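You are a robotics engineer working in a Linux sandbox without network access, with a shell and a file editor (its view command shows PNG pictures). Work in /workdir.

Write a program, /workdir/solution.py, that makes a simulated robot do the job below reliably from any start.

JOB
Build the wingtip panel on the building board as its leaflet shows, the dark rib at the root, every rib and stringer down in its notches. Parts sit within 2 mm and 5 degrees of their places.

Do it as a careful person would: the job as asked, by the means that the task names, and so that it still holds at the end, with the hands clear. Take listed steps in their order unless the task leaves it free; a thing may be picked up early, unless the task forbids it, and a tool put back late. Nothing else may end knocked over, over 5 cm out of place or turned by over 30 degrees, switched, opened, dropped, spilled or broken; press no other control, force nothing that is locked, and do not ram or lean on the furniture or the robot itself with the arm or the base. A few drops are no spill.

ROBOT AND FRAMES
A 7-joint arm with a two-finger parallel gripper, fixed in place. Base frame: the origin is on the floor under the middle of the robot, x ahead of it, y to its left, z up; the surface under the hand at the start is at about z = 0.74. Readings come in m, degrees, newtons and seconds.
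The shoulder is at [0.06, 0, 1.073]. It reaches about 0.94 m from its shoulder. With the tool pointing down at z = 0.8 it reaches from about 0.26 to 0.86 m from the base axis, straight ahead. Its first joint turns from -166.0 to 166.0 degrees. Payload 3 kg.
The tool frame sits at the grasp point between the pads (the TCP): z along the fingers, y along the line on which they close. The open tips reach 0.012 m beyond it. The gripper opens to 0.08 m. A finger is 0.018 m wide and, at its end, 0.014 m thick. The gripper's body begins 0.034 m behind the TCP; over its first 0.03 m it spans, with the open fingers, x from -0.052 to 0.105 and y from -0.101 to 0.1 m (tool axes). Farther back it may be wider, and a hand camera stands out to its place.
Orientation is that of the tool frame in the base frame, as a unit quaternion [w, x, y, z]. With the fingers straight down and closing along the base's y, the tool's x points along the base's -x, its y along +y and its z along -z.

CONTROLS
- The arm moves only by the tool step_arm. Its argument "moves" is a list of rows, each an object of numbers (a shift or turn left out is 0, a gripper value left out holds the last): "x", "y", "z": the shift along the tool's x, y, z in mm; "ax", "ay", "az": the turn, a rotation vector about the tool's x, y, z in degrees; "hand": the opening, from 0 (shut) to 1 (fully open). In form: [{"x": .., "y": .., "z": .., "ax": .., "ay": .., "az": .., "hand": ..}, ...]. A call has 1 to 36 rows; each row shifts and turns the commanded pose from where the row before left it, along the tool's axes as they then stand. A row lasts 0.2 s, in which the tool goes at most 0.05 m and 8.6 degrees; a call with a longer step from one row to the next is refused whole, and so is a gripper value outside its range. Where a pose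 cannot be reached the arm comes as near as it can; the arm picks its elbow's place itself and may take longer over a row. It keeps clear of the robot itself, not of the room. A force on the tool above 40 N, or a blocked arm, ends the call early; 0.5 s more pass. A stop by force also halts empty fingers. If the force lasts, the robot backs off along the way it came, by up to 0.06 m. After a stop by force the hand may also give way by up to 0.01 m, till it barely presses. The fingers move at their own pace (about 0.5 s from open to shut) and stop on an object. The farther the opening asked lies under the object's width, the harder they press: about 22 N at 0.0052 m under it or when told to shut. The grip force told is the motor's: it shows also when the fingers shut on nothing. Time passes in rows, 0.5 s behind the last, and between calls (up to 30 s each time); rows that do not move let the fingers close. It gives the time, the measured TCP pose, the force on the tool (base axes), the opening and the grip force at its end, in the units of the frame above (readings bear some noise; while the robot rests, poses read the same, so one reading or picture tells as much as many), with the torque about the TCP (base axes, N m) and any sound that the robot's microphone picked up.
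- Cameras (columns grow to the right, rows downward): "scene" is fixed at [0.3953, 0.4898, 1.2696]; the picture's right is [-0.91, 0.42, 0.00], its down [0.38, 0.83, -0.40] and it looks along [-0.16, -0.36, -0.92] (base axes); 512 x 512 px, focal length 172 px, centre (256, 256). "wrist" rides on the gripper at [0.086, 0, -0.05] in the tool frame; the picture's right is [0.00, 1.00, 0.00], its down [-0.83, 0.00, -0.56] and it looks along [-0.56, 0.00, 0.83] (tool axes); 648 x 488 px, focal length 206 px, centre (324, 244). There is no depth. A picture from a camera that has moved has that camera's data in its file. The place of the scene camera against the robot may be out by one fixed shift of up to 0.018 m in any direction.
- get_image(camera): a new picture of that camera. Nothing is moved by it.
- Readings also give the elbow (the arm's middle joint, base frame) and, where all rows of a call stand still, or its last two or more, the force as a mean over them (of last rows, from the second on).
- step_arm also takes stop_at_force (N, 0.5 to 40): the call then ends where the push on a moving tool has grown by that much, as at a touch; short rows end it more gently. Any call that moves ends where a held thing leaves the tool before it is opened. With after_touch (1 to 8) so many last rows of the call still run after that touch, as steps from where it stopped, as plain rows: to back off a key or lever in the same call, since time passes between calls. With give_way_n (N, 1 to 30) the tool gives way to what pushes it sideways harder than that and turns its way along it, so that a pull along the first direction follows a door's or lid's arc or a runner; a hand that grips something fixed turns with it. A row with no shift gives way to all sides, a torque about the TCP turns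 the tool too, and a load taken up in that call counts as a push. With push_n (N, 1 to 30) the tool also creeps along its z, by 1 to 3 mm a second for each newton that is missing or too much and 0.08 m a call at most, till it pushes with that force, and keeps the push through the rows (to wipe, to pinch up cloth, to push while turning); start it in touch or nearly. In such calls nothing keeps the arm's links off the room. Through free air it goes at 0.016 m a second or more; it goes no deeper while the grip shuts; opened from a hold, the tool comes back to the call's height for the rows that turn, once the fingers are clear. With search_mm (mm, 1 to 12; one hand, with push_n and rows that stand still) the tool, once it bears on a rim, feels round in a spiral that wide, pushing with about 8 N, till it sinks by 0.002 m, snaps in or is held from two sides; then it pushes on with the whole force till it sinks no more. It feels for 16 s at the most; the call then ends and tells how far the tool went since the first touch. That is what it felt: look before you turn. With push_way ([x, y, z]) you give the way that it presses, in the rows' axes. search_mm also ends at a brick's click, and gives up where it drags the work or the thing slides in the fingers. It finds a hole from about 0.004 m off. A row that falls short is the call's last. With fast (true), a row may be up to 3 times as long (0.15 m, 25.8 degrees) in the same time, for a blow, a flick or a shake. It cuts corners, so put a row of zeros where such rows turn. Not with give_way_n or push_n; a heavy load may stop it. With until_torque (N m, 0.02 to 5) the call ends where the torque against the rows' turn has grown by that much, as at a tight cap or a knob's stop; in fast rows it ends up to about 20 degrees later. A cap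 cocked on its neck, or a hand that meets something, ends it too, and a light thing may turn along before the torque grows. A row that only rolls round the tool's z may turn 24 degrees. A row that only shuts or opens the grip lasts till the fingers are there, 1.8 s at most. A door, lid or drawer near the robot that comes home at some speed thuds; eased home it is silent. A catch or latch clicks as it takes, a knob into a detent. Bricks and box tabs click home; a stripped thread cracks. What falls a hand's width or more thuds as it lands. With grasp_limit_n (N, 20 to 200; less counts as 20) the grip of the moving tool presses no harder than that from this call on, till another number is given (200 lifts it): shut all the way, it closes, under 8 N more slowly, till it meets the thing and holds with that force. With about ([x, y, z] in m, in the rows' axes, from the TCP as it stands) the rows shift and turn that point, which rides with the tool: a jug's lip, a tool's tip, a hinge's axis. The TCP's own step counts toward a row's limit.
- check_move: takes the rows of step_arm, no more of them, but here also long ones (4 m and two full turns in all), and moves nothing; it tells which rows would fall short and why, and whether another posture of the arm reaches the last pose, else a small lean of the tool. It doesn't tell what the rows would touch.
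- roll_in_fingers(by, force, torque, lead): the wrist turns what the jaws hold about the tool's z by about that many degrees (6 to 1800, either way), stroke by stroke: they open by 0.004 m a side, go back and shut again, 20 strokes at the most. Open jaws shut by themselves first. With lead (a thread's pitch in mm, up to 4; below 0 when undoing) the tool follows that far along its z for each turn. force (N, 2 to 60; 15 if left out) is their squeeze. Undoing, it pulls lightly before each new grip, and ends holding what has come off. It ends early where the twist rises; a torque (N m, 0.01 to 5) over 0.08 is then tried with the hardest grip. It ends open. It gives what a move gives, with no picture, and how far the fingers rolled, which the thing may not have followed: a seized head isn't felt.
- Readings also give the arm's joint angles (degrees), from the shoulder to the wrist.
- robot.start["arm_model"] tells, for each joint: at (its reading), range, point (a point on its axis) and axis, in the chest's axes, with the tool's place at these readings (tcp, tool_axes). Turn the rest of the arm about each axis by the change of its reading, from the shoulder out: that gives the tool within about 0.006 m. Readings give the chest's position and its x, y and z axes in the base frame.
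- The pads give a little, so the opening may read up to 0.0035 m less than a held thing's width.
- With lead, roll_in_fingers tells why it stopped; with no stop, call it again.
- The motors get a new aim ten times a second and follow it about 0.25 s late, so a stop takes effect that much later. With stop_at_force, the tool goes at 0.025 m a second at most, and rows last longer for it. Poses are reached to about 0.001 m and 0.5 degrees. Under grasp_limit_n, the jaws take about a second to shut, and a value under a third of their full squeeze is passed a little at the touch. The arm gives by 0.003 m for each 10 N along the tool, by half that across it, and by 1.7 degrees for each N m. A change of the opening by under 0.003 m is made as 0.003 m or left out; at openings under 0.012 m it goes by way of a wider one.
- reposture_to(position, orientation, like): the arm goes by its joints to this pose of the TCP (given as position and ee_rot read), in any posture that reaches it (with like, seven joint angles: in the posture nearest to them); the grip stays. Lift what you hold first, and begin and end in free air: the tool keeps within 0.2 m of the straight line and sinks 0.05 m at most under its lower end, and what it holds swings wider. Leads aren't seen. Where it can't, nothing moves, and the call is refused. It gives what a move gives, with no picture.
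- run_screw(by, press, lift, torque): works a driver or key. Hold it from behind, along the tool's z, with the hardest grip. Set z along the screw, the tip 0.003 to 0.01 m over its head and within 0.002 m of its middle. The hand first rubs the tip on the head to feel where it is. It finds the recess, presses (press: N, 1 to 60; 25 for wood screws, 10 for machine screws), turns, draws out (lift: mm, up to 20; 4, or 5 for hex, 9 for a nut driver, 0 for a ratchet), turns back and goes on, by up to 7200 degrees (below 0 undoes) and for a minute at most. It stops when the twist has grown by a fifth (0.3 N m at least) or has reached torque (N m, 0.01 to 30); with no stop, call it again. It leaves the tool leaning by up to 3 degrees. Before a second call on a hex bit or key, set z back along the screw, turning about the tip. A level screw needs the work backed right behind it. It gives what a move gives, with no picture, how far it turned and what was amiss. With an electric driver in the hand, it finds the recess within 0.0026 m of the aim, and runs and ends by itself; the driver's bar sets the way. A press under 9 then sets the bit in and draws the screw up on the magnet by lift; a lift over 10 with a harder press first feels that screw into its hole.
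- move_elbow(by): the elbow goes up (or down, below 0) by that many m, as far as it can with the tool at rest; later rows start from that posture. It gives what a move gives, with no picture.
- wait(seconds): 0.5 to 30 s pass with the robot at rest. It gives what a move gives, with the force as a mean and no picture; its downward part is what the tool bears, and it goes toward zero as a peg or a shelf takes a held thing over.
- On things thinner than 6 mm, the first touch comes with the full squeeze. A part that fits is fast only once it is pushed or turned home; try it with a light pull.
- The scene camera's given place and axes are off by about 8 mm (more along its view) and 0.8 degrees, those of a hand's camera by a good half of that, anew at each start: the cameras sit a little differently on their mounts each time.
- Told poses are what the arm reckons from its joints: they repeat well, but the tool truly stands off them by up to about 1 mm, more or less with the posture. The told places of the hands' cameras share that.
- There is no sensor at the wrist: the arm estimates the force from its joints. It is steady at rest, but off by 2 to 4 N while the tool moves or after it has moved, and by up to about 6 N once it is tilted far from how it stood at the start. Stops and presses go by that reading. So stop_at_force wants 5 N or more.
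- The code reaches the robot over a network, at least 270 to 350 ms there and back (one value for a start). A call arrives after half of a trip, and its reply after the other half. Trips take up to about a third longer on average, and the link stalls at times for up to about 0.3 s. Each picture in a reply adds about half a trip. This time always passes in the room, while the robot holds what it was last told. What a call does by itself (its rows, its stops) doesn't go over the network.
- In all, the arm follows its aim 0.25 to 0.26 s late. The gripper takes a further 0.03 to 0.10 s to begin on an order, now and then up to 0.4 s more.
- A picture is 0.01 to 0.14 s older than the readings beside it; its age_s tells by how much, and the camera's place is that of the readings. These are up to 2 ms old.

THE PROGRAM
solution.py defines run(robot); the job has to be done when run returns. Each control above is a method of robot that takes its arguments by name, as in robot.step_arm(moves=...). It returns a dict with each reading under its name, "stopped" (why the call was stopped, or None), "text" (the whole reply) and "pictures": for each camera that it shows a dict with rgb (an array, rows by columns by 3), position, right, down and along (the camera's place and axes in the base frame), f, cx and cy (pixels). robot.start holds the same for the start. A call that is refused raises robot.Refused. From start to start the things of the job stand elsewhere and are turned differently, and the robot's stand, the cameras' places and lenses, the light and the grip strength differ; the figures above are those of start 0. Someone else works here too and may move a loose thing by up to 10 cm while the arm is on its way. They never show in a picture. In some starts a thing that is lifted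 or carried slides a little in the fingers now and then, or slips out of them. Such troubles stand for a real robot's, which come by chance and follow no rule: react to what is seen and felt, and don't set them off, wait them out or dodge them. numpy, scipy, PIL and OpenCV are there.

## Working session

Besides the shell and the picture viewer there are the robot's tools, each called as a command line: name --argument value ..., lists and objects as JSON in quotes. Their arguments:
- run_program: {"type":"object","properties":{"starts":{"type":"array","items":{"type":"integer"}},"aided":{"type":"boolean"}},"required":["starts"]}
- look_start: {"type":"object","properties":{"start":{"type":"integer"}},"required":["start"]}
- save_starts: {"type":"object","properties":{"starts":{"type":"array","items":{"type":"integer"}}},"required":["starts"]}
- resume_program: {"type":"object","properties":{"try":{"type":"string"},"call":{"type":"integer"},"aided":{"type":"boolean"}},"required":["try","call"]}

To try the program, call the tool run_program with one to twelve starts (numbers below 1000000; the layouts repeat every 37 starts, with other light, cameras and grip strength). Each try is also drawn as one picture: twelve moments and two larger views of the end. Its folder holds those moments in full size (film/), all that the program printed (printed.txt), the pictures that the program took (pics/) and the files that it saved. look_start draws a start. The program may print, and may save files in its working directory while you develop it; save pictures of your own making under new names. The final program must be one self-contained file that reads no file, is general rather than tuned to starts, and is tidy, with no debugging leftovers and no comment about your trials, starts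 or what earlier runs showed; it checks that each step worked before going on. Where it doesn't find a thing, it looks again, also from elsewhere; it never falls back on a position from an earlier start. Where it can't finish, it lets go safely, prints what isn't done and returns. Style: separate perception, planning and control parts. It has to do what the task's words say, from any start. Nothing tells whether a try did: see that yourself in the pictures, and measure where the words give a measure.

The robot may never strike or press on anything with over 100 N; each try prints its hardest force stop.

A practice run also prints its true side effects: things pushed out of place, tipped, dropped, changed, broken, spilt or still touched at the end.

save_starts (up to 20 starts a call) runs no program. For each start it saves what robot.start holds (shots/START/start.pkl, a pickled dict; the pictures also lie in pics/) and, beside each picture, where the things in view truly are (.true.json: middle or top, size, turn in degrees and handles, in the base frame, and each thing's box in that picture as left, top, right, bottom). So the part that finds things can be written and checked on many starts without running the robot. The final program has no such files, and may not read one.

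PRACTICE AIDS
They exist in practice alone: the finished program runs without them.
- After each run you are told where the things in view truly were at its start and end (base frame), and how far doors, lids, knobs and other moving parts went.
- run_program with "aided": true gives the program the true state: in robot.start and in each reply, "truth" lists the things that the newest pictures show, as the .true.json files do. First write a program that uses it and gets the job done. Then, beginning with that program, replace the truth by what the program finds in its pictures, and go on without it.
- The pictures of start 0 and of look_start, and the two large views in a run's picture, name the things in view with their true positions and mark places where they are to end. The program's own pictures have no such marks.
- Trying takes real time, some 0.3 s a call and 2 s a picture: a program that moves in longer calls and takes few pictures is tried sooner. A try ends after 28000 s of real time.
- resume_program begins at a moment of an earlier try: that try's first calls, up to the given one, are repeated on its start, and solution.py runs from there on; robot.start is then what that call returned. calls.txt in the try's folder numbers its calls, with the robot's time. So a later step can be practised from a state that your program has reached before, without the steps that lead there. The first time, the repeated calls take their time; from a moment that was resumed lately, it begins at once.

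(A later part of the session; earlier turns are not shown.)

```bash
cd /workdir && cat dev/c_fit.py
```

```text
# ======================================================================================
# Perception: fitting shapes to the edges in pictures
# ======================================================================================


PIXEL_NOISE = 0.8
DIRECTIONS = np.float32([(np.cos(turn), np.sin(turn)) for turn in np.arange(8) * np.pi / 8])


def woodiness(rgb):
    return rgb[..., 1] - 0.75 * rgb[..., 2]


class View:
    """A picture, with the camera's pose as told and as corrected."""

    def __init__(self, picture):
        self.rgb = cv2.GaussianBlur(picture["rgb"].astype(np.float32), (0, 0), 0.6)
        self.size = np.array(self.rgb.shape[1::-1])
        self.focal = picture["f"]
        self.centre = np.array([picture["cx"], picture["cy"]]) - 0.5
        self.told = frame([picture[k] for k in ("right", "down", "along")], 1000 * np.asarray(picture["position"]))
        self.pose, self.tool, self.gripper = self.told, None, []

    def project(self, points):
        """The pixels and depths of points in the base frame."""
        local = apply(inv(self.pose), points)
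        return self.focal * local[..., :2] / np.maximum(local[..., 2:], 1.0) + self.centre, local[..., 2]

    def colours(self, pixels):
        flat = np.clip(pixels, -9, 9999).reshape(len(pixels), -1, 2).astype(np.float32)
        values = cv2.remap(self.rgb, flat[..., 0], flat[..., 1], cv2.INTER_LINEAR, borderMode=cv2.BORDER_REPLICATE)
        return values.reshape(pixels.shape[:-1] + (3,))

    @cached_property
    def edge_maps(self):
        """How much each pixel looks like an edge, a dark line, and an edge with wood ahead or behind, in each direction."""
        def change(image, dx, dy):
            return cv2.Sobel(image, -1, dx, dy, scale=1 / 8 if dx + dy == 1 else 1 / 4)

        def directed(xx, xy, yy):
            return np.array([c * c * xx + 2 * c * s * xy + s * s * yy for c, s in DIRECTIONS])

        gx, gy = change(self.rgb, 1, 0), change(self.rgb, 0, 1)
        edges = np.sqrt(directed(*(np.einsum("ijk,ijk->ij", a, b) for a, b in ((gx, gx), (gx, gy), (gy, gy)))).clip(0))
        lines = directed(*(change(self.rgb.mean(2), *order) for order in ((2, 0), (1, 1), (0, 2))))
        wood = np.array([woodiness(c * gx + s * gy) for c, s in DIRECTIONS])
        edges, lines = edges - 0.5 * np.roll(edges, 4, 0), 2 * (lines - np.abs(np.roll(lines, 4, 0)))
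        strength = np.vstack([edges, lines, edges - 4 * (-wood).clip(0), edges - 4 * wood.clip(0)]).clip(0)
        maps = np.array([worth - cv2.blur(worth, (15, 15)) for worth in strength / (strength + 12.0)])
        maps[:, [0, -1]] = maps[:, :, [0, -1]] = 0
        return maps

    def sees(self, points, bodies=(), margin=4):
        """Which points are in the picture and hidden by neither the gripper nor the bodies."""
        pixels, depth = self.project(points)
        seen = (depth > 10) & np.all((pixels > margin) & (pixels < self.size - 1 - margin), 1)
        for body in self.gripper + list(bodies):
            if seen.any():
                back = inv(body.pose)
                seen[seen] = ~body.shape.blocks(apply(back, self.pose[:3, 3]), apply(back, points[seen]))
        return seen


class Outline:
    """The edge samples of some bodies that one view shows, and where the picture has edges near them."""

    CROWDED = 2.6

    def __init__(self, view, bodies, others):
        self.view = view
        parts = [self._facing(b) for b in bodies]
        points, tangents, lifted, lengths, is_line, is_rim, to_top = (np.concatenate(c) for c in zip(*parts))
        pixels, _ = view.project(points)
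        run = (view.project(points + 0.1 * tangents)[0] - pixels) / 0.1
        extent = np.linalg.norm(run, axis=1) * lengths
        keep = np.diff(np.floor(np.cumsum(np.minimum(extent / 2.5, 1.0))), prepend=0) > 0
        keep[keep] = view.sees(lifted[keep], list(bodies) + list(others))
        self.points, self.is_line, self.pixels = points[keep], is_line[keep], pixels[keep]
        self.along = unit(run[keep])
        self.across = self.along[:, ::-1] * [-1, 1]
        self.wood_side = np.sign(np.sum((view.project(self.points + to_top[keep])[0] - self.pixels) * self.across, 1))
        self.wood_side *= to_top[keep].any(1)
        self.weights = self._uncrowded(np.maximum(extent[keep], 2.5), is_rim[keep]) * np.where(is_rim[keep], 1.0, 0.5)

    def _facing(self, body):
        shape, turn = body.shape, body.pose[:3, :3]
        to_eye = unit(apply(inv(body.pose), self.view.pose[:3, 3]) - shape.points)
        first, second = (np.sum(n * to_eye, 1) > 0 for n in shape.normals)
        keep = (first != second) | (first & shape.is_sharp)
        lifted = shape.points + 0.05 * (shape.normals[0] + shape.normals[1]) + 0.2 * to_eye
        lit = [(seen & (normals @ turn[2] > 0.6) & shape.wooden)[:, None] for seen, normals in zip((first, second), shape.normals)]
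        to_top = (shape.inward[0] * lit[0] + shape.inward[1] * lit[1]) * (lit[0] != lit[1])
        return (apply(body.pose, shape.points[keep]), shape.tangents[keep] @ turn.T, apply(body.pose, lifted[keep]),
                shape.lengths[keep], shape.is_line[keep], ((first != second) | shape.is_line)[keep], to_top[keep] @ turn.T)

    def _uncrowded(self, extent, is_rim):
        """Weights that fall where another edge runs so close by that the two blur into one."""
        weights = np.ones(len(self.pixels))
        pairs = cKDTree(self.pixels).query_pairs(7.0, output_type="ndarray") if len(weights) else np.zeros((0, 2), int)
        i, j = np.vstack([pairs, pairs[:, ::-1]]).T
        offset = self.pixels[j] - self.pixels[i]
        gap = np.abs(np.sum(offset * self.across[i], 1))
        beside = np.abs(np.sum(offset * self.along[i], 1)) < 0.6 * extent[j] + 0.5
        close = beside & (gap > 0.3) & (gap < self.CROWDED) & (np.abs(np.sum(self.along[i] * self.along[j], 1)) > 0.9)
        np.minimum.at(weights, i[close], np.where(is_rim[i[close]], 0.25, 0.05))
        return weights

    def __len__(self):
        return len(self.points)

    def _scan(self, reach):
        """Offsets across the samples, half a pixel apart, and how strong an edge or printed line is at each."""
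        steps = np.arange(-reach - 2, reach + 2.25, 0.5)
        line = self.pixels[:, None] + steps[:, None] * self.across[:, None]
        profile = sum(self.view.colours(line + k * self.along[:, None]) for k in (-1, 0, 1)) / 3
        change = profile[:, 5:-3] - profile[:, 3:-5]
        edge = (np.linalg.norm(change, axis=2) - 4 * (-self.wood_side[:, None] * woodiness(change)).clip(0)).clip(0)
        grey = profile.sum(2) / np.sqrt(3)
        dip = np.minimum(grey[:, 8:], grey[:, :-8]) - grey[:, 4:-4]
        bend = (grey[:, 7:-1] + grey[:, 1:-7]) / 2 - grey[:, 4:-4]
        return steps[4:-4], np.where(self.is_line[:, None], np.minimum(bend, 2.5 * dip).clip(0, None), edge)

    def nearest(self, spread):
        """Each sample's offset to its likeliest edge, in pixels, and how far to trust that."""
        steps, strength = self._scan(int(2 * spread + 1))
        left, middle, right = strength[:, :-2], strength[:, 1:-1], strength[:, 2:]
        score = np.sqrt(middle) * np.exp(-0.5 * (steps[1:-1] / spread) ** 2)
        score *= (middle >= left) & (middle > right) & (middle > 3.0)
        rows, best = np.arange(len(self)), score.argmax(1)
        left, middle, right = left[rows, best], middle[rows, best], right[rows, best]
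        offset = steps[1:-1][best] + 0.25 * (right - left) / np.maximum(2 * middle - left - right, 1e-6)
        found = score[rows, best] > 0
        return np.where(found, offset, 0.0), found * middle ** 2 / (middle ** 2 + 7.0 ** 2)

    def rates(self, T):
        """How far each sample moves across its edge for a step of the bodies in the frame T."""
        local = apply(inv(self.view.pose), self.points)
        slope = np.column_stack([self.across, -np.sum(self.across * local[:, :2], 1) / local[:, 2]])
        slope = (self.view.focal / local[:, 2:] * slope) @ self.view.pose[:3, :3].T @ T[:3, :3]
        return np.hstack([slope, np.radians(np.cross(apply(inv(T), self.points), slope))])

    def merits(self, T, steps):
        """How well the samples would lie on edges after each step of the bodies in the frame T."""
        view, own = self.view, apply(inv(T), self.points)
        motions = np.concatenate([np.tile(np.eye(3), (len(self), 1, 1)), np.radians(np.cross(np.eye(3), own[:, None]))], 1)
        to_camera = inv(view.pose) @ T
        motions = (motions @ to_camera[:3, :3].T).astype(np.float32)
        x, y, z = (place[:, None] + motion @ steps.T.astype(np.float32)
                   for place, motion in zip(apply(to_camera, own).T.astype(np.float32), np.moveaxis(motions, 2, 0)))
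        column, row = (np.clip(view.focal * a / z + float(middle + 0.5), 0, int(size) - 1).astype(np.int32)
                       for a, middle, size in zip((x, y), view.centre, view.size))
        direction = np.abs(self.across @ DIRECTIONS.T).argmax(1)
        side = self.wood_side * np.sum(self.across * DIRECTIONS[direction], 1)
        layer = direction + len(DIRECTIONS) * np.select([self.is_line, side > 0, side < 0], [1, 2, 3])
        return self.weights @ view.edge_maps[layer[:, None], row, column]


@dataclass
class Fit:
    pose: np.ndarray
    support: float = 0.0
    lengthwise: float = 0.0
    samples: float = 0.0
    information: np.ndarray = field(default_factory=lambda: np.zeros((6, 6)))

    @property
    def quality(self):
        return (self.support + self.lengthwise) / 2


def slide(outlines, T, axes, spans):
    """The step along the given axes, within their spans, that lays the samples best on edges."""
    speeds = np.percentile(np.abs(np.vstack([o.rates(T)[:, axes] for o in outlines])), 99, axis=0)
    counts = np.clip(spans * speeds / (0.45 * len(axes)), 1, 40).astype(int)
    grids = [np.linspace(-span, span, 2 * count + 1) for span, count in zip(spans, counts)]
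    steps = np.zeros((np.prod([len(g) for g in grids]), 6))
    steps[:, axes] = list(itertools.product(*grids))
    score = sum(o.merits(T, steps) for o in outlines)
    return steps[np.argmax(score - 0.01 * np.ptp(score) * np.sum((steps[:, axes] / spans) ** 2, 1))]


def fit(views, bodies, leeway, others=(), search=(), expected=None, rounds=(3.0, 1.5, 1.0)):
    """Moves the bodies as one until their edges lie on the pictures' edges; gives the first body's pose.

    leeway: how far that pose may be off the expected one, for each axis of a step.
    search: pairs of axes and spans to be tried exhaustively first, one after another.
    """
    T = bodies[0].pose
    expected = T if expected is None else expected
    stiffness = np.diag(1.0 / np.square(leeway))

    def outlines_at(T):
        placed = [b.moved(T @ inv(bodies[0].pose)) for b in bodies]
        return [o for o in (Outline(v, placed, others) for v in views) if len(o) > 3]

    for axes, spans in search:
        outlines = outlines_at(T)
        if outlines:
            T = T @ from_step(slide(outlines, T, list(axes), np.array(spans, float)))
    result = Fit(T)
    for spread in rounds:
        outlines = outlines_at(T)
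        if not outlines:
            return Fit(T)
        rates = np.vstack([o.rates(T) for o in outlines])
        weights = np.concatenate([o.weights for o in outlines])
        offsets, trust = np.hstack([o.nearest(spread) for o in outlines])
        astray, step = to_step(inv(expected) @ T), np.zeros(6)
        for scale in spread * np.array([1.0, 0.6, 0.4, 0.4]):
            w = weights * trust / (1 + ((offsets - rates @ step) / scale) ** 2) ** 2 / PIXEL_NOISE ** 2
            information = rates.T @ (rates * w[:, None])
            step = np.linalg.solve(information + stiffness, rates.T @ (w * offsets) - stiffness @ astray)
        T = T @ from_step(step)
        met = weights * (trust > 0.25) * np.exp(-0.5 * ((offsets - rates @ step) / 0.7) ** 2)
        crosswise = np.abs(rates[:, 0]) > 0.3 * np.linalg.norm(rates[:, :3], axis=1)
        result = Fit(T, met.sum() / weights.sum(), met[crosswise].sum() / (weights[crosswise].sum() + 1.0),
                     weights.sum(), information)
    return result


def calibrate(views, expected):
    """The hand camera's true place on its mount, the board's pose, and the misfit, from views of the board."""
    def misfit(x):
        correction, board = from_step(x[:6]), expected @ from_step(x[6:])
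        apart = [to_step(inv(board) @ told @ correction @ T) / (0.3, 0.3, 0.4, 0.15, 0.15, 0.06) for told, T in sights]
        return np.concatenate(apart + [x / (5, 5, 5, 0.7, 0.7, 0.7, 50, 50, 0.5, 0.05, 0.05, 20)])

    x = np.zeros(12)
    for heights, reach in (((-9, -3, 3, 9), 25), ((0,), 6)):
        board, search = expected @ from_step(x[6:]), [((0, 1), (reach, reach)), ((1, 5), (4, 2))]
        fits = [max((fit([view], [Body(BOARD, shifted(board, z=z))], (20, 20, 10, 1, 1, 2), (), search)
                     for z in heights), key=lambda f: f.support) for view in views]
        best = max(f.support for f in fits)
        sights = [(v.told, inv(v.pose) @ f.pose) for v, f in zip(views, fits) if f.support > 0.85 * best]
        x = least_squares(misfit, x, loss="soft_l1", f_scale=2.0).x
        for view in views:
            view.pose = view.told @ from_step(x[:6])
    error = np.sqrt(np.mean(misfit(x) ** 2)) if len(sights) > 2 and best > 0.7 else np.inf
    return from_step(x[:6]), expected @ from_step(x[6:]), error
```

```bash
cd /workdir && cat dev/d_find.py
```

```text
# ======================================================================================
# Perception: finding things anywhere in a picture
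# ======================================================================================


def redness(rgb):
    return rgb[..., 0] - 2 * rgb[..., 1] + rgb[..., 2]


def whiteness(rgb):
    return rgb.min(-1)


class Overhead:
    """Features of a picture, laid out on a level square as seen from above."""

    def __init__(self, view, features, centre, radius, cell=2.0):
        self.centre, self.cell, self.middle = np.asarray(centre, float), cell, int(radius / cell)
        steps = np.arange(-self.middle, self.middle + 1) * cell
        pixels, depth = view.project(self.centre + np.stack(np.broadcast_arrays(steps, steps[:, None], 0), -1))
        seen = (depth > 10) & np.all((pixels > 0) & (pixels < view.size - 1), -1)
        seen &= np.hypot(steps, steps[:, None]) < radius
        colours = view.colours(pixels)
        self.layers = [np.where(seen, f(colours), np.nan).astype(np.float32) for f in features]

    def box(self, layer, length, width):
        """The layer's mean over a box around each cell."""
        kernels = [np.clip(size / self.cell / 2 + 0.5 - np.abs(np.arange(-n, n + 1)), 0, 1).astype(np.float32)
                   for size in (length, width) for n in [int(size / self.cell / 2 + 0.499)]]
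        return cv2.sepFilter2D(layer, -1, *(k / k.sum() for k in kernels))

    def at(self, layer, x, y):
        """The layer's value that far from each cell."""
        return np.roll(layer, (-round(y / self.cell), -round(x / self.cell)), (0, 1))

    def matches(self, response, turns, count, size):
        """The level poses with the best response, no two of them within a box of that size."""
        found, side = [], 2 * self.middle + 1
        for turn in turns:
            warp = cv2.getRotationMatrix2D((self.middle, self.middle), float(turn), 1.0)
            score = np.nan_to_num(response(self, *(cv2.warpAffine(layer, warp, (side, side), borderValue=np.nan)
                                                   for layer in self.layers)))
            for _ in range(count):
                _, best, _, (i, j) = cv2.minMaxLoc(score)
                found.append((best, turn, (i - self.middle) * self.cell, (j - self.middle) * self.cell))
                di, dj = (int(s / self.cell / 2) for s in size)
                score[max(j - dj, 0):j + dj + 1, max(i - di, 0):i + di + 1] = 0
        kept = []
        for best, turn, x, y in sorted(found, reverse=True)[:40 * count]:
            T = pose(*self.centre, yaw=turn) @ pose(x, y)
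            if best > 0 and all(np.any(np.abs(apply(inv(K), T[:3, 3])[:2]) > np.divide(size, 2)) for _, K in kept):
                kept.append((best, T))
        return kept[:count]


def board_response(top, red, white):
    """Six red brackets with paper between them."""
    red = top.box(red, 16, 14)
    brackets = np.sort([np.nan_to_num(top.at(red, x, y)) for x in (-162, 162) for y, _ in LANES.values()], 0)
    return np.minimum(brackets[1] + brackets[0], top.box(np.nan_to_num(white), 300, 180))


def leaflet_response(top, white):
    """A white sheet that begins along a straight edge of the leaflet's width."""
    sheet = top.box(white, 20, 12)
    step = np.minimum(top.at(sheet, 0, 9), top.at(sheet, 0, 40) + 40) - top.at(top.box(white, 20, 4), 0, -3)
    return top.box(np.nan_to_num(step).clip(-10, 60), LEAFLET_SIZE[0], 2)


def crest_response(length, width):
    """A bar of that size that stands out from what is on both sides of it."""
    def response(top, wood):
        beside = top.box(wood, 14, 3)
        contrast = top.box(wood, 14, width) - np.maximum(*(top.at(beside, 0, s * (width / 2 + 4)) for s in (-1, 1)))
        unseen = top.box(np.isnan(contrast).astype(np.float32), length, 2)
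        return top.box(np.nan_to_num(contrast, nan=8).clip(-4, 30), length, 2) * (unseen < 0.4)
    return response


def find_board(view, centre, radius, others=()):
    top = Overhead(view, (redness, whiteness), (*centre[:2], TABLE_Z + BOARD_THICKNESS + 6), radius, 4.0)
    fits = [fit([view], [Body(BOARD, shifted(T, z=-6) @ pose(yaw=turn))], (15, 15, 8, 1, 1, 3), others,
                [((0, 1), (10, 10)), ((1, 5), (5, 3)), ((0, 2), (5, 8))])
            for score, T in top.matches(board_response, range(0, 360, 3), 2, (300, 200)) if score > 30
            for turn in (0, 180)]
    return max(fits, key=lambda f: f.support, default=None)


def find_leaflet(views, board):
    """It is sought beside the board, with its face toward the robot."""
    facing = np.degrees(np.arctan2(board.pose[1, 3], board.pose[0, 3])) - 90 + np.arange(-60, 61, 1.5)
    tops = [Overhead(view, (whiteness,), (*board.pose[:2, 3], TABLE_Z), 520, 3.0) for view in views]
    fits = [fit(views, [Body(LEAFLET, T)], (30, 15, 1, 0.3, 0.3, 3), [board], [((0, 1), (40, 15)), ((0, 5), (10, 3))])
            for top in tops for _, T in top.matches(leaflet_response, facing, 3, (420, 60))]
    return max(fits, key=lambda f: f.support, default=None)


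def crests(view, kind, centre, radius, count):
    """Bars that look like the top of such a part, as their scores and poses."""
    _, height, length, width = kind.crest
    top = Overhead(view, (woodiness,), (*centre[:2], TABLE_Z + REST_HEIGHT / 2 + height), radius)
    return top.matches(crest_response(length, width), np.arange(0, 180, 316 / length), count, (1.6 * length, width + 22))


def poses_under(views, kind, bar):
    """The poses that a part may have whose top the first view shows as this bar."""
    x, height, length, width = kind.crest
    eye, ends = views[0].pose[:3, 3], apply(bar, [(-length / 2, 0, 0), (length / 2, 0, 0)])

    def raised(levels):
        a, b = eye + (ends - eye) * ((TABLE_Z + height + np.array(levels) - eye[2]) / (ends[:, 2] - eye[2]))[:, None]
        along, across = unit(b - a), unit(np.cross((0, 0, 1), b - a))
        return frame([along, across, np.cross(along, across)], (a + b) / 2)

    def contrast(T):
        wood = np.array([woodiness(v.colours(v.project(apply(T, band))[0])) for v in views])
        return np.clip(wood[:, 1:4].mean(1) - np.maximum(wood[:, 0], wood[:, 4]), -4, 25).mean() - abs(T[2, 0])

    band = np.array([[(a * length, b * (width / 2 + 1.5), 0) for a in np.linspace(-0.45, 0.45, 30)]
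                     for b in (-1.5, -0.6, 0, 0.6, 1.5)])
    if kind.shape is RIB:
        tops = [raised((level, level)) for level in (0, RACK_FLOOR, BOARD_THICKNESS)]
    else:
        tops = [max(map(raised, itertools.product(range(0, 25, 2), repeat=2)), key=contrast)]
    return [T @ pose(yaw=turn) @ pose(-x, 0, -height) for T in tops for turn in ((0,) if kind.symmetric else (0, 180))]


def is_dark(views, rib):
    points = apply(rib, [(x, 0, z) for x, z in ((2, 27.6), (9, 28.4), (15, 29.2), (22, 29.5), (28, 29.8), (35, 28.9))])
    red, green, _ = np.median(np.vstack([v.colours(v.project(points)[0]) for v in views]), 0)
    return green < 0.8 * red


def overlap(a, b):
    """The share of the first body's middle line that runs through the second."""
    line = np.linspace(a.shape.low * (1, 0, 0), a.shape.high * (1, 0, 0), 15) + (0, 0, a.shape.high[2] / 2)
    points = apply(inv(b.pose) @ a.pose, line)
    return np.mean(np.all((points > b.shape.low - (2, 5, 12)) & (points < b.shape.high + (2, 5, 12)), 1))


def search_part(views, part, others):
    """The part's fit from a rough guess."""
    if part.shape is RIB:
        return fit(views, [part], (30, 8, 1, 1, 0.3, 9), others, [((1, 5), (6, 8)), ((0, 1), (45, 4)), ((1, 5), (4, 6)), ((0, 1), (20, 3)), ((1, 5), (2, 2))], rounds=(2.0, 1.0))
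    search = [((1, 2), (4, 4)), ((4, 5), (1.5, 2)), ((0, 1), (25, 2))]
    if part.shape is SPAR:
        return fit(views, [part], (30, 8, 3, 5, 2, 3), others, search + [((1, 3), (5, 12))], rounds=(2.0, 1.0))
    return fit(views, [part], (30, 8, 3, 0.5, 2, 3), others, search, rounds=(2.0, 1.0))


def find_parts(views, wanted, centre, radius, known):
    """Loose parts around a point, the likeliest first; wanted tells how many there may be of each kind."""
    trials = []
    for shape in dict.fromkeys(kind.shape for kind in wanted):
        kinds = [kind for kind in wanted if kind.shape is shape]
        for _, bar in crests(views[0], kinds[0], centre, radius, sum(wanted[kind] for kind in kinds) + 3):
            guesses = [Part(shape, T, kinds[0]) for T in poses_under(views, kinds[0], bar)]
            if all(overlap(guesses[0], body) < 0.5 for body in known if body.shape is not BOARD):
                seen = max((search_part(views, part, known) for part in guesses), key=lambda f: f.quality)
                kind = kinds[0] if shape is not RIB else DARK_RIB if is_dark(views, seen.pose) else PLAIN_RIB
                trials.append(Part(shape, seen.pose, kind, seen.quality * min(1.0, seen.samples / 100)))
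    found = []
    for part in sorted(trials, key=lambda p: 0.2 * (p.shape is STRINGER) - p.quality):
        room = sum(p.kind is part.kind for p in found) < wanted.get(part.kind, 0)
        if part.quality > 0.5 and room and all(overlap(part, p) < 0.4 for p in found):
            found.append(part)
    return found


class HandCamera:
    """Takes views whose place follows from the tool's."""

    def __init__(self, arm):
        self.arm = arm
        self.mount = inv(arm.tool) @ View(arm.reply["pictures"]["wrist"]).told
        self.correction = np.eye(4)

    def look(self):
        view = View(self.arm.picture("wrist"))
        view.tool = view.told @ inv(self.mount)
        view.tool[:3, 3] = self.arm.tool[:3, 3]
        view.told = view.tool @ self.mount
        view.pose = view.told @ self.correction
        view.gripper = gripper_bodies(view.tool, self.arm.opening)
        keep(view, self.arm)  #DBG
        return view


class Panel:
    """The board and what has been set on it, as last seen."""

    def __init__(self, board):
        self.pose = board
        self.seats = building_order()

    def parts(self):
        return [Part(s.kind.shape, self.pose @ s.filled, s.kind) for s in self.seats if s.filled is not None]

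    def bodies(self):
        return [Body(BOARD, self.pose)] + self.parts()

    def follow(self, view, others=(), reach=3.0):
        """Takes the board's pose from a view; false if the view does not show it about there."""
        board, *parts = self.bodies()
        level = pose(*self.pose[:2, 3], TABLE_Z + BOARD_THICKNESS, yaw=yaw_of(self.pose))
        for search in ([], [((0, 1), (reach, reach)), ((1, 5), (2, 1))]):
            seen = fit([view], [board], (3, 3, 0.7, 0.15, 0.15, 1), parts + list(others), search, level)
            if seen.support > 0.72 and seen.samples > 60:
                self.pose = seen.pose
                return True
        log('board lost', seen.support, seen.samples)  #DBG
        return False

    def refit(self, seat, views, leeway, others=(), search=()):
        """The fit of a seat's part in views that are placed by this board's pose."""
        part = Body(seat.kind.shape, self.pose @ seat.filled)
        rest = [Body(s.kind.shape, self.pose @ s.filled) for s in self.seats if s.filled is not None and s is not seat]
        return fit(views, [part], leeway, [Body(BOARD, self.pose)] + rest + list(others), search)
```

```bash
cd /workdir && cat dev/e_plan.py dev/f_control.py
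```

```text
# ======================================================================================
# Planning: reach, clearance, routes, viewpoints and grips
# ======================================================================================

DOWN = pose(pitch=180)
FINGERTIP = 12.7
TRAVEL_HEIGHT = 62.0


def hand(position, heading, pitch=0.0):
    """The tool pointing down with its camera looking toward the heading; pitch leans the fingers that way."""
    return pose(*position, yaw=heading) @ pose(pitch=-pitch) @ DOWN


def straight(start, goal, stride, turn):
    step = to_step(inv(start) @ goal)
    count = int(np.ceil(max(np.linalg.norm(step[:3]) / stride, np.linalg.norm(step[3:]) / turn, 1e-6)))
    return [start @ from_step(step * k / count) for k in range(1, count + 1)]


def nearest_on(path, T):
    """The pose on a path of poses that is nearest to T."""
    steps = [(a, to_step(inv(a) @ b), to_step(inv(a) @ T)) for a, b in zip(path, path[1:])]
    poses = [a @ from_step(step * np.clip(step @ way / (step @ step + 1e-9), 0, 1)) for a, step, way in steps]
    return min(poses, key=lambda P: np.linalg.norm(to_step(inv(P) @ T)))


def lattice(*spans, pitch=24.0):
    return np.array(list(itertools.product(*(np.linspace(a, b, int((b - a) / pitch) + 2) for a, b in spans))))


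class Planner:
    """Knows what the arm reaches and keeps the hand and its load off the leaflet."""

    HAND = np.vstack([lattice((-32, 32), (-101, 101), (-125, -34)), lattice((-52, 105), (-45, 45), (-110, -34)),
                      lattice((-60, 60), (-60, 60), (-290, -125), pitch=45), lattice((-9, 9), (-32, 32), (-34, 13))])

    def __init__(self, start, tool, mount):
        model = start["arm_model"]
        chest = frame(start["chest axes"], 1000 * np.asarray(start["chest position"]))
        self.shoulder, elbow, wrist = apply(chest, 1000 * np.asarray(model["point"]))[[1, 3, 5]]
        self.span = np.linalg.norm(elbow - self.shoulder) + np.linalg.norm(wrist - elbow)
        self.wrist = apply(inv(tool), wrist)
        self.spin_zero = model["at"][6] + np.degrees(np.arctan2(self.wrist[1], self.wrist[0]))
        self.spin_middle, self.spin_reach = np.mean(model["range"][6]), np.ptp(model["range"][6]) / 2
        self.mount = mount
        self.table = TABLE_Z
        self.leaflet = None

    def bearing(self, point):
        return float(np.degrees(np.arctan2(point[1] - self.shoulder[1], point[0] - self.shoulder[0])))

    def spin(self, T):
        """The last joint's angle at this pose, from the middle of its range."""
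        x, y, _ = apply(inv(T), self.shoulder)
        return wrap(self.spin_zero - np.degrees(np.arctan2(y, x)) - self.spin_middle)

    def slack(self, T):
        """How much farther the arm could stretch at this pose."""
        x, y, z = apply(inv(T), self.shoulder)
        return self.span - np.hypot(np.hypot(x, y) - np.hypot(*self.wrist[:2]), z - self.wrist[2])

    def clearance(self, poses, load=None):
        """The least distance of the hand, and of the body that it holds, from the leaflet."""
        if self.leaflet is None:
            return np.inf
        points = self.HAND if load is None else np.vstack([self.HAND, apply(load.pose, load.shape.points[::9])])
        x, y, z = np.vstack([apply(inv(self.leaflet) @ T, points) for T in poses]).T
        front = z * np.sin(np.radians(LEAFLET_LEAN)) - y * np.cos(np.radians(LEAFLET_LEAN))
        return np.max([front, np.abs(x) - LEAFLET_SIZE[0] / 2, y - LEAFLET_SIZE[1], z - LEAFLET_SIZE[2]], 0).min()

    def strain(self, poses, load=None):
        """Grows as the poses come near the leaflet or the arm's limits; from about 1 on they are out of bounds."""
        shortfalls = [(60 - self.clearance(poses, load)) / 57, (40 - min(map(self.slack, poses))) / 34,
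                      (max(abs(self.spin(T)) for T in poses) - self.spin_reach + 50) / 38]
        return float(np.sum(np.clip(shortfalls, 0, None) ** 4))

    def _polar(self, T):
        bearing, heading = self.bearing(T[:3, 3]), yaw_of(T @ DOWN)
        relative = wrap(heading - bearing + self.spin_middle) - self.spin_middle
        lean = to_step(inv(hand(T[:3, 3], heading)) @ T)[3:]
        return np.r_[bearing, np.linalg.norm((T[:3, 3] - self.shoulder)[:2]), T[2, 3], relative, lean]

    def _from_polar(self, q):
        x, y, _ = self.shoulder + apply(pose(yaw=q[0]), (q[1], 0, 0))
        return hand((x, y, q[2]), q[0] + q[3]) @ from_step(np.r_[0, 0, 0, q[4:]])

    def _rows(self, corners):
        poses = []
        for a, b in zip(corners, corners[1:]):
            d = b - a
            way = np.linalg.norm([np.radians(d[0]) * max(a[1], b[1]), d[1], d[2]])
            count = int(np.ceil(max(way / 42.0, (abs(d[0] + d[3]) + np.linalg.norm(d[4:])) / 7.5) - 1e-3))
            poses += [self._from_polar(a + d * k / count) for k in range(1, count + 1)]
        return poses

    def route(self, start, goal, load=None):
        """A way up, across and down to the goal that swings inward where the leaflet is in the way."""
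        a, b = self._polar(start), self._polar(goal)
        points = [(0, 0, FINGERTIP)] if load is None else apply(load.pose, load.shape.corners)
        hang = max(T[2, 3] - apply(T, points)[:, 2].min() for T in (start, goal))
        over_a, over_b = a.copy(), b.copy()
        over_a[2], over_b[2] = (max(q[2], self.table + TRAVEL_HEIGHT + hang) for q in (a, b))
        routes = [self._rows([a, over_a, over_b, b])]
        for inward in (40, 90, 150, 220):
            in_a, in_b = over_a.copy(), over_b.copy()
            in_a[1] = in_b[1] = max(min(a[1], b[1]) - inward, 290)
            routes.append(self._rows([a, over_a, in_a, in_b, over_b, b]))
        wanted = min(30.0, self.clearance([start, goal], load) - 1.0)
        return max(routes, key=lambda poses: min(wanted, self.clearance(poses + [goal], load))) or [goal]

    def viewpoint(self, target, height, heading, ahead, pitch=0.0):
        """The tool's pose with its camera that high over the target and that many degrees short of it."""
        T = hand((0, 0, 0), heading, pitch)
        eye = apply(pose(*target, yaw=heading), (-height * np.tan(np.radians(ahead)), 0, height))
        return shifted(T, *(eye - (T @ self.mount)[:3, 3]))

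    def easiest(self, poses):
        """The first of the poses that strains little, else the one that strains least."""
        return min(poses, key=lambda T: max(self.strain([T]), 0.2))

    def finger_room(self, tool, opening, bodies):
        """The least sideways gap between the fingers, on their way down, and the bodies."""
        x, y, z = np.vstack([apply(inv(tool) @ b.pose, b.shape.points) for b in bodies]).T
        thickness = 14 + np.clip(-4 - z, 0, 16) * 0.75
        outside = np.max([np.abs(x) - 9, np.abs(y) - opening / 2 - thickness, opening / 2 - np.abs(y),
                          z - FINGERTIP + 1.0], 0)
        return outside.min()

    def grip(self, part, goal, others, refused=()):
        """The tool's pose to take the part so that it can be set down at the goal, and the roll there."""
        kind, best = part.kind, (np.inf, None, None)
        turns = (0, 180) if kind.symmetric else (0,)
        for shift, flip, pitch, turn in itertools.product(kind.grip_shifts, (0, 180), (0, -7, -14), turns):
            held = hand((kind.grip[0] + shift, 0, kind.grip[1] + 9 * np.sin(np.radians(-pitch))), flip, pitch)
            load = Body(kind.shape, inv(held))
            cost = abs(shift) / 150 + abs(pitch) / 25 + 0.03 * (flip == 0)
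            if cost > best[0]:
                continue
            picks = [(self.strain([T]) + abs(roll) / 25, T) for roll in (0, -4, 4, -8, 8)
                     for T in [part.pose @ held @ pose(roll=roll)]]
            pick_cost, pick = min(picks, key=lambda c: c[0])
            places = [(self.strain([goal @ pose(yaw=turn) @ pose(roll=roll) @ held], load) + (roll / 7) ** 2, roll)
                      for roll in kind.rolls]
            place_cost, roll = min(places)
            cost += pick_cost + place_cost + (max(0.0, 3 - self.finger_room(pick, kind.opening, others)) / 2) ** 2
            cost += sum(np.linalg.norm(to_step(inv(pick) @ T)) < 15 for T in refused)
            if cost < best[0]:
                best = (cost, pick, pose(yaw=turn) @ pose(roll=roll))
        return best



def target(seat, seats):
    """Where the part goes in the board's frame, so that it meets the notches of the parts as they stand."""
    x, y = seat.place[:2, 3]
    if seat.kind.shape is RIB:
        tail, nose, middle = (apply(s.filled, (x, dy, z)) for s, (dy, z) in zip(seats, ((7, 10), (-4.5, 18), (0, 17))))
        slope = (nose[0] - tail[0]) / (nose[1] - tail[1])
        on_chord = tail[0] + slope * (middle[1] - tail[1])
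        return pose((on_chord + middle[0]) / 2, middle[1], yaw=90 - np.degrees(slope)) @ pose(-LANES["spar"][0])
    if seat.kind.shape is STRINGER:
        notches = np.array([apply(s.filled, (y, 0, seat.place[2, 3])) for s in seats if s.kind.shape is RIB])
        slope, middle = np.polyfit(notches[:, 0], notches[:, 1], 1)
        return pose(0, middle, seat.place[2, 3], yaw=np.degrees(slope))
    return seat.place


def misplacement(shape, actual, wanted):
    """How far the part's foot is off at its worse end: along, across and in height."""
    ends = np.array([shape.low * (1, 0, 0), shape.high * (1, 0, 0)])
    return np.abs(apply(inv(wanted) @ actual, ends) - ends).max(0)
# ======================================================================================
# Control
# ======================================================================================


class Arm:
    """Moves the tool through poses in the base frame and keeps the latest readings."""

    FULL_OPENING = 80.0
    ROWS_PER_CALL = 36

    def __init__(self, robot):
        self.robot = robot
        self._note(robot.start)
        axes = np.asarray(robot.start["arm_model"]["tool_axes"]) @ np.asarray(robot.start["chest axes"])
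        self.command = self.tool = frame(list(axes), self.tool[:3, 3])

    def _note(self, reply):
        w, x, y, z = reply["ee_rot"]
        self.tool = np.eye(4)
        self.tool[:3, :3] = Rotation.from_quat([x, y, z, w]).as_matrix()
        self.tool[:3, 3] = 1000 * np.asarray(reply["position"])
        self.opening = 1000 * reply["grip_width"]
        self.force = np.asarray(reply["contact_force"], float)
        self.torque = np.asarray(reply["ft_torque"], float)
        self.joints = np.asarray(reply["joint angles"], float)
        self.reply = reply

    def run(self, poses, opening=None, **options):
        """Goes through the poses, one a row; gives the reason if the robot stopped early."""
        for first in range(0, len(poses), self.ROWS_PER_CALL):
            path = [self.command] + poses[first:first + self.ROWS_PER_CALL]
            rows = [dict(zip(("x", "y", "z", "ax", "ay", "az"), map(float, to_step(inv(a) @ b))))
                    for a, b in zip(path, path[1:])]
            self.command = path[-1]
            if opening is not None:
                rows[0]["hand"] = float(np.clip(opening / self.FULL_OPENING, 0, 1))
            self._note(self.robot.step_arm(moves=rows, **options))
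            if self.reply["stopped"]:
                self.command = nearest_on(path, self.tool)
                return self.reply["stopped"]
        return None

    def line(self, goal, stride=40.0, turn=7.0, rest=1, **options):
        """Goes straight to the goal with at most that stride and turn in a row."""
        return self.run(straight(self.command, goal, stride, turn) + [goal] * rest, **options)

    def set_opening(self, opening, **options):
        return self.run([self.command], opening, **options)

    def wait(self, seconds=0.5):
        self._note(self.robot.wait(seconds=seconds))

    def picture(self, camera):
        return self.robot.get_image(camera=camera)["pictures"][camera]
```

```bash
cd /workdir && cat dev/g_job.py dev/dbg.py lib.py
```

```text
# ======================================================================================
# The job
# ======================================================================================


class Setback(Exception):
    """A step did not work; the part is tried again from a fresh look."""


class Builder:
    APPROACH = 45.0
    NUDGES = [(0, 0), (0, 0), (0.4, 0), (-0.4, 0), (0, 0.4), (0, -0.4), (0.5, 0.5), (-0.5, -0.5), (0.5, -0.5), (-0.5, 0.5)]

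    def __init__(self, robot):
        self.arm = Arm(robot)
        self.camera = HandCamera(self.arm)
        self.planner = Planner(robot.start, self.arm.tool, self.camera.mount)
        self.random = np.random.default_rng(0)
        self.panel = None
        self.loose = []
        self.held = None

    # ---- moving and looking

    def travel(self, goal, opening=None):
        stopped = self.arm.run(self.planner.route(self.arm.command, goal, self.held) + [goal], opening)
        if stopped:
            raise Setback(f"stopped on the way: {stopped}")
        self.arm.command = self.arm.command @ from_step(0.4 * to_step(inv(self.arm.command) @ self.arm.tool))

    def look_from(self, tool):
        self.travel(tool, Arm.FULL_OPENING)
        return self.camera.look()

    def overview(self, bearing):
        place = self.planner.shoulder * (1, 1, 0) + apply(pose(yaw=bearing), (330, 0, TABLE_Z + 350))
        return self.look_from(hand(place, bearing, 12))

    # ---- finding the board and the parts

    def find_board(self):
        planner = self.planner
        hint = find_board(View(self.arm.picture("scene")), (250, 250), 800)
        first = planner.bearing((hint.pose if hint and hint.support > 0.5 else self.arm.tool)[:3, 3])
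        for bearing in (first + turn for turn in (0, -50, 50, -100, 100) if abs(first + turn) < 150):
            overview = self.overview(bearing)
            seen = find_board(overview, apply(pose(yaw=bearing), (600, 0, 0)), 500)
            if seen is None or seen.support < 0.5:
                continue
            board = pose(*seen.pose[:2, 3], TABLE_Z + BOARD_THICKNESS, yaw=yaw_of(seen.pose))
            centre, heading = board[:3, 3], planner.bearing(board[:3, 3])
            views = [self.look_from(planner.viewpoint(centre, height, heading + turn, ahead))
                     for turn, height, ahead in ((-75, 200, 20), (0, 230, 15), (75, 200, 20), (150, 200, 20))]
            correction, board, error = calibrate(views, board)
            log('calibration', to_step(correction), error, board[:3, 3], yaw_of(board))  #DBG
            if error < 1.0:
                self.camera.correction, self.panel = correction, Panel(board)
                overview.pose = overview.told @ correction
                leaflet = find_leaflet([overview, views[1]], Body(BOARD, board))
                planner.leaflet = leaflet.pose if leaflet and leaflet.support > 0.6 else None
                log('leaflet', leaflet.support, to_step(inv(board) @ leaflet.pose))  #DBG
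                return
        raise Setback("the building board is not to be seen")

    def scan(self, centre):
        """Looks at the surroundings of a point from two sides and notes the loose parts there."""
        planner, bearing = self.planner, self.planner.bearing(centre)
        centre = np.array([*centre[:2], TABLE_Z + REST_HEIGHT])
        views = [self.look_from(planner.easiest([planner.viewpoint(centre, height, bearing + turn, ahead)
                                                 for ahead in aheads for turn in turns]))
                 for height, aheads, turns in ((260, (22, 30), (0, 30, -30)), (220, (20, 30), (70, -70)))]
        wanted = Counter(s.kind for s in self.panel.seats if s.filled is None)
        found = find_parts(views, wanted, centre, 330, self.panel.bodies())
        for p in found: log('  found', p.kind.name, p.pose[:3, 3], yaw_of(p.pose), to_step(pose(yaw=-yaw_of(p.pose)) @ p.pose)[3:5], p.quality)  #DBG
        self.loose = found + [p for p in self.loose if np.linalg.norm(p.pose[:3, 3] - centre) > 150
                              and all(overlap(p, q) < 0.4 for q in found)]

    def places_to_look(self, kind):
        yield from [p.pose[:3, 3] for p in self.loose if p.kind is kind][:1]
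        centre = self.panel.pose[:3, 3]
        bearing = self.planner.bearing(centre)
        bars = crests(self.overview(bearing), kind, centre, 600, 8)
        known = self.panel.parts() + [p for p in self.loose if p.quality > 0.7]
        yield from [bar[:3, 3] for _, bar in bars if all(np.linalg.norm((bar - p.pose)[:2, 3]) > 40 for p in known)][:3]

    def locate(self, kind):
        places = self.places_to_look(kind)
        while True:
            parts = [p for p in self.loose if p.kind is kind and p.quality > 0.62]
            if parts:
                return max(parts, key=lambda p: p.quality)
            place = next(places, None)
            if place is None:
                raise Setback(f"no {kind.name} is to be seen")
            self.scan(place)

    # ---- taking a part

    def take(self, seat):
        """Takes a part for the seat; gives how it is to be turned from the seat's own pose."""
        part, arm = self.locate(seat.kind), self.arm
        others = [p for p in self.loose if p is not part] + self.panel.bodies()
        cost, pick, turned = self.planner.grip(part, self.panel.pose @ seat.place, others)
        grip = inv(part.pose) @ pick
        log('grip', cost, to_step(grip @ DOWN), to_step(turned))  #DBG
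        self.loose.remove(part)
        self.travel(shifted(pick, z=self.APPROACH), part.kind.opening)
        view = self.camera.look()
        seen = fit([view], [part], (0.7, 2, 0.7, 0.5, 0.3, 1), others, [((1, 5), (3, 1))])
        log('  near', to_step(inv(part.pose) @ seen.pose), seen.support, seen.lengthwise, seen.samples)  #DBG
        if seen.support < 0.65:
            self.loose.append(Part(part.shape, part.pose, part.kind))
            raise Setback(f"the {part.kind.name} is no longer where it was seen")
        pick = seen.pose @ grip
        pick = shifted(pick, z=max(0.0, TABLE_Z + FINGERTIP + 1.2 - pick[2, 3]))
        arm.line(shifted(pick, z=25), rest=0)
        stopped = arm.line(pick, stride=4, stop_at_force=8)
        log('  down', stopped, to_step(inv(pick) @ arm.tool), arm.force)  #DBG
        arm.set_opening(0)
        log('  shut', arm.opening, arm.force)  #DBG
        if abs(arm.opening - part.kind.width + 1) > 2.5:
            arm.set_opening(part.kind.opening)
            self.loose.append(Part(part.shape, part.pose, part.kind))
            raise Setback(f"the fingers did not close on the {part.kind.name}")
        self.held = Part(part.shape, inv(arm.tool) @ seen.pose, part.kind)
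        step = to_step(inv(pose(yaw=round(yaw_of(self.held.pose @ DOWN) / 180) * 180) @ DOWN) @ self.held.pose)
        self.held.pose[1, 3] = 0
        self.see_hold(self.camera.look(), (0.7, 1, 0.3, 0.5, 0.2, 1))
        arm.line(shifted(arm.command, z=25), stride=8, rest=0)
        return turned

    def see_hold(self, view, leeway=(1, 0.5, 0.7, 0.3, 1, 0.7)):
        """Updates the part's pose in the hand from a view and gives it in the base frame."""
        seen = fit([view], [self.held.moved(view.tool)], leeway)
        log('  hold', to_step(inv(view.tool @ self.held.pose) @ seen.pose), seen.support, seen.lengthwise, self.arm.opening)  #DBG
        self.held.pose = inv(view.tool) @ seen.pose
        return Body(self.held.shape, seen.pose)

    # ---- setting it down

    def sight(self, seat):
        """The held part's pose in the board's frame, from one picture of both."""
        view = self.camera.look()
        part = self.see_hold(view)
        if not self.panel.follow(view, [part]):
            raise Setback("the board is no longer where it was seen")
        for other in self.panel.seats:
            if other.filled is not None and (other.kind.shape is RIB) != (seat.kind.shape is RIB) and seat.kind.shape in (RIB, STRINGER):
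                seen = self.panel.refit(other, [view], (0.2, 0.2, 0.1, 0.3, 0.03, 0.1), [part])
                if seen.support > 0.6:
                    other.filled = inv(self.panel.pose) @ seen.pose
        log('  filled', *[to_step(inv(s.place) @ s.filled)[[0, 1, 2, 5]] for s in self.panel.seats[:3] if s.filled is not None])  #DBG
        return inv(self.panel.pose) @ part.pose

    def align(self, seat, offset):
        """Brings the held part to its target with this offset.  The arm comes to rest a little off its aim, and
        differently each time, so small errors are mended by stepping aside and back."""
        arm, shape = self.arm, self.held.shape
        for attempt in range(16):
            actual = self.sight(seat)
            wanted = target(seat, self.panel.seats) @ offset
            error = to_step(inv(wanted) @ actual)
            along, across, height = misplacement(shape, actual, wanted)
            log('  align', attempt, error, along, across)  #DBG
            allowed = 0.2 + 0.015 * attempt
            if (along < allowed or shape is STRINGER and along < 0.6) and across < allowed and height < 2:
                return actual
            gain = 1.0 if max(along, across) > 1.2 else max(0.35, 1 / (attempt + 1))
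            keep_yaw = abs(np.radians(error[5])) * shape.high[0] < 0.55 * allowed
            error *= [gain, gain, gain, gain * (abs(error[3]) > 0.5), gain * (abs(error[4]) > 0.4), gain * (not keep_yaw)]
            goal = arm.command @ self.held.pose @ inv(from_step(error)) @ inv(self.held.pose)
            aside = pose(*1.8 * unit(self.random.normal(size=2)), yaw=0 if keep_yaw else self.random.uniform(-1.2, 1.2))
            if arm.run([goal @ aside, goal, goal]):
                raise Setback("stopped over the seat")
        return actual

    def set_down(self, seat, turned):
        arm, kind = self.arm, seat.kind
        hover = kind.entry + 3.0
        for height in (hover + 12,):
            self.travel(self.panel.pose @ shifted(target(seat, self.panel.seats), z=height) @ turned @ inv(self.held.pose))
        for along, across in self.NUDGES:
            actual = self.align(seat, pose(along, across, hover) @ turned)
            top = arm.command
            depth = min(actual[2, 3] - seat.place[2, 3] + 1.0, (inv(self.panel.pose) @ arm.tool)[2, 3] - FINGERTIP - 1.5)
            start = arm.tool[2, 3]
            stopped = arm.line(shifted(top, z=-depth), stride=2, stop_at_force=7)
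            log('DOWN', (along, across), stopped, depth, start - arm.tool[2, 3], arm.force, arm.torque)  #DBG
            actual = self.sight(seat)
            error = to_step(inv(seat.place @ turned) @ actual)
            log('  sits', error)  #DBG
            if misplacement(kind.shape, actual, seat.place @ turned)[2] < (4.5 if kind.shape is not RIB else 3):
                arm.set_opening(max(12.0, kind.width + 8))
                self.held = None
                seat.filled = target(seat, self.panel.seats)
                arm.line(shifted(arm.command, z=40), stride=10, rest=0)
                return
            arm.line(top, stride=4)
        raise Setback(f"the {kind.name} does not go into its seat")

    def inspect(self, seat):
        """Measures the parts on the board from two places beside the seat."""
        panel, planner = self.panel, self.planner
        heading, views = yaw_of(self.arm.command @ DOWN), []
        for side in (-55, 55):
            middle = apply(pose(*(panel.pose @ seat.place)[:3, 3], yaw=heading), (0, side, 0))
            view = self.look_from(planner.easiest([planner.viewpoint(middle, height, heading, 28) for height in (170, 200)]))
            if not panel.follow(view):
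                raise Setback("the board is no longer where it was seen")
            views.append((view, inv(panel.pose) @ view.pose))
        for view, place in views:
            view.pose = panel.pose @ place
        for other in panel.seats:
            if other.filled is not None:
                seen = panel.refit(other, [v for v, _ in views], (1, 1, 1, 1, 0.5, 0.5))
                log('INSPECT', other, to_step(inv(other.place) @ inv(panel.pose) @ seen.pose), seen.support, seen.lengthwise)  #DBG
                other.filled = inv(panel.pose) @ seen.pose

    def build(self):
        self.find_board()
        for seat in self.panel.seats:
            for attempt in range(3):
                try:
                    log('=====', seat)  #DBG
                    self.set_down(seat, self.take(seat))
                    self.inspect(seat)
                    break
                except Setback as setback:
                    print(setback)
                    log('SETBACK', setback)  #DBG
                    if self.held:
                        return
            else:
                return


def run(robot):
    Builder(robot).build()
import pickle,time
np.set_printoptions(suppress=True,linewidth=200,precision=2)
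_LOG=open('log.txt','w',buffering=1); _N=[0]; _KEPT=open('views.pkl','wb')
def log(*a):
    print(f'[{_N[0]}]',*[f'{x:.2f}' if isinstance(x,(float,np.floating)) else x for x in a],file=_LOG)
def keep(view,arm):
    pickle.dump((_N[0]-1,view.tool,view.pose,view.told,arm.opening,arm.reply['clock']),_KEPT); _KEPT.flush()
class _Counting:
    def __init__(s,r): s._r=r; s.start=r.start; s.Refused=r.Refused
    def __getattr__(s,n):
        f=getattr(s._r,n)
        def g(**k):
            _N[0]+=1; r=f(**k)
            if r.get('stopped'): log('   stop:',r['stopped'])
            for l in r['text'].split('\n'):
                if 'sound' in l.lower() or 'heard' in l.lower(): log('   ',l)
            return r
        return g
_run=run
def run(robot):
    t=time.time()
    try: _run(_Counting(robot))
    except Exception:
        import traceback; log(traceback.format_exc()); print('CRASH',traceback.format_exc()[-300:])
    log('END',time.time()-t)
import glob,pickle,json,time,sys
src=''.join(open(f).read() for f in sorted(glob.glob('/workdir/dev/[a-y]_*.py')))
open('/workdir/v/_all.py','w').write(src)
exec(compile(src,'/workdir/v/_all.py','exec'))
np.set_printoptions(suppress=True,linewidth=200,precision=2)
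def loadpic(d,n):
    return list(pickle.load(open(f'{d}/{n}.pkl','rb'))['pictures'].values())[0]
def draw(view,groups,sc=2,crop=None,gain=1.3,others=()):
    im=cv2.resize(np.clip(view.rgb[...,::-1]*gain,0,255).astype(np.uint8),None,fx=sc,fy=sc,interpolation=cv2.INTER_CUBIC)
    allb=list(groups)+list(others)
    for b in groups:
        o=Outline(view,[b],[x for x in allb if x is not b])
        if len(o)==0: continue
        off,tr=o.nearest(1.0)
        for p,w,f,t in zip(o.pixels,o.weights,off,tr):
            c=(255,128,0) if w<0.2 else (0,255,0) if t>0.25 and abs(f)<0.7 else (0,0,255)
            cv2.circle(im,tuple(int(x) for x in np.rint(((p+0.5)*sc-0.5)*16)),12,c,-1,cv2.LINE_AA,4)
    if crop: im=im[int(crop[1]*sc):int(crop[3]*sc),int(crop[0]*sc):int(crop[2]*sc)]
    return im
def tile(ims,cols,name='/workdir/v/a.png'):
    h=max(i.shape[0] for i in ims); w=max(i.shape[1] for i in ims)
    ims=[np.pad(i,((0,h-i.shape[0]),(0,w-i.shape[1]),(0,0))) for i in ims]
    while len(ims)%cols: ims.append(np.zeros_like(ims[0]))
    cv2.imwrite(name,np.vstack([np.hstack(ims[k:k+cols]) for k in range(0,len(ims),cols)]))
def log(*a): print(*a)
def runviews(run):
    out={}; f=open(f'/workdir/runs/{run}/views.pkl','rb')
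    while True:
        try: n,tool,P,told,op,clock=pickle.load(f)
        except EOFError: return out
        out[n]=(tool,P,told,op,clock)
def RV(run,n):
    tool,P,told,op,clock=runviews(run)[n]
    fs=sorted(glob.glob(f'/workdir/runs/{run}/pics/*_wrist.png')); ns=sorted(runviews(run)); name=fs[1:][ns.index(n)]
    j=json.load(open(name[:-3]+'json')); 
    v=View(dict(rgb=cv2.imread(name)[...,::-1],f=j.get('f'),cx=j.get('cx'),cy=j.get('cy'),right=j['right'],down=j['down'],along=j['along'],position=j['position']))
    v.tool,v.pose,v.told,v.gripper=tool,P,told,gripper_bodies(tool,op); v.name=name; return v
```

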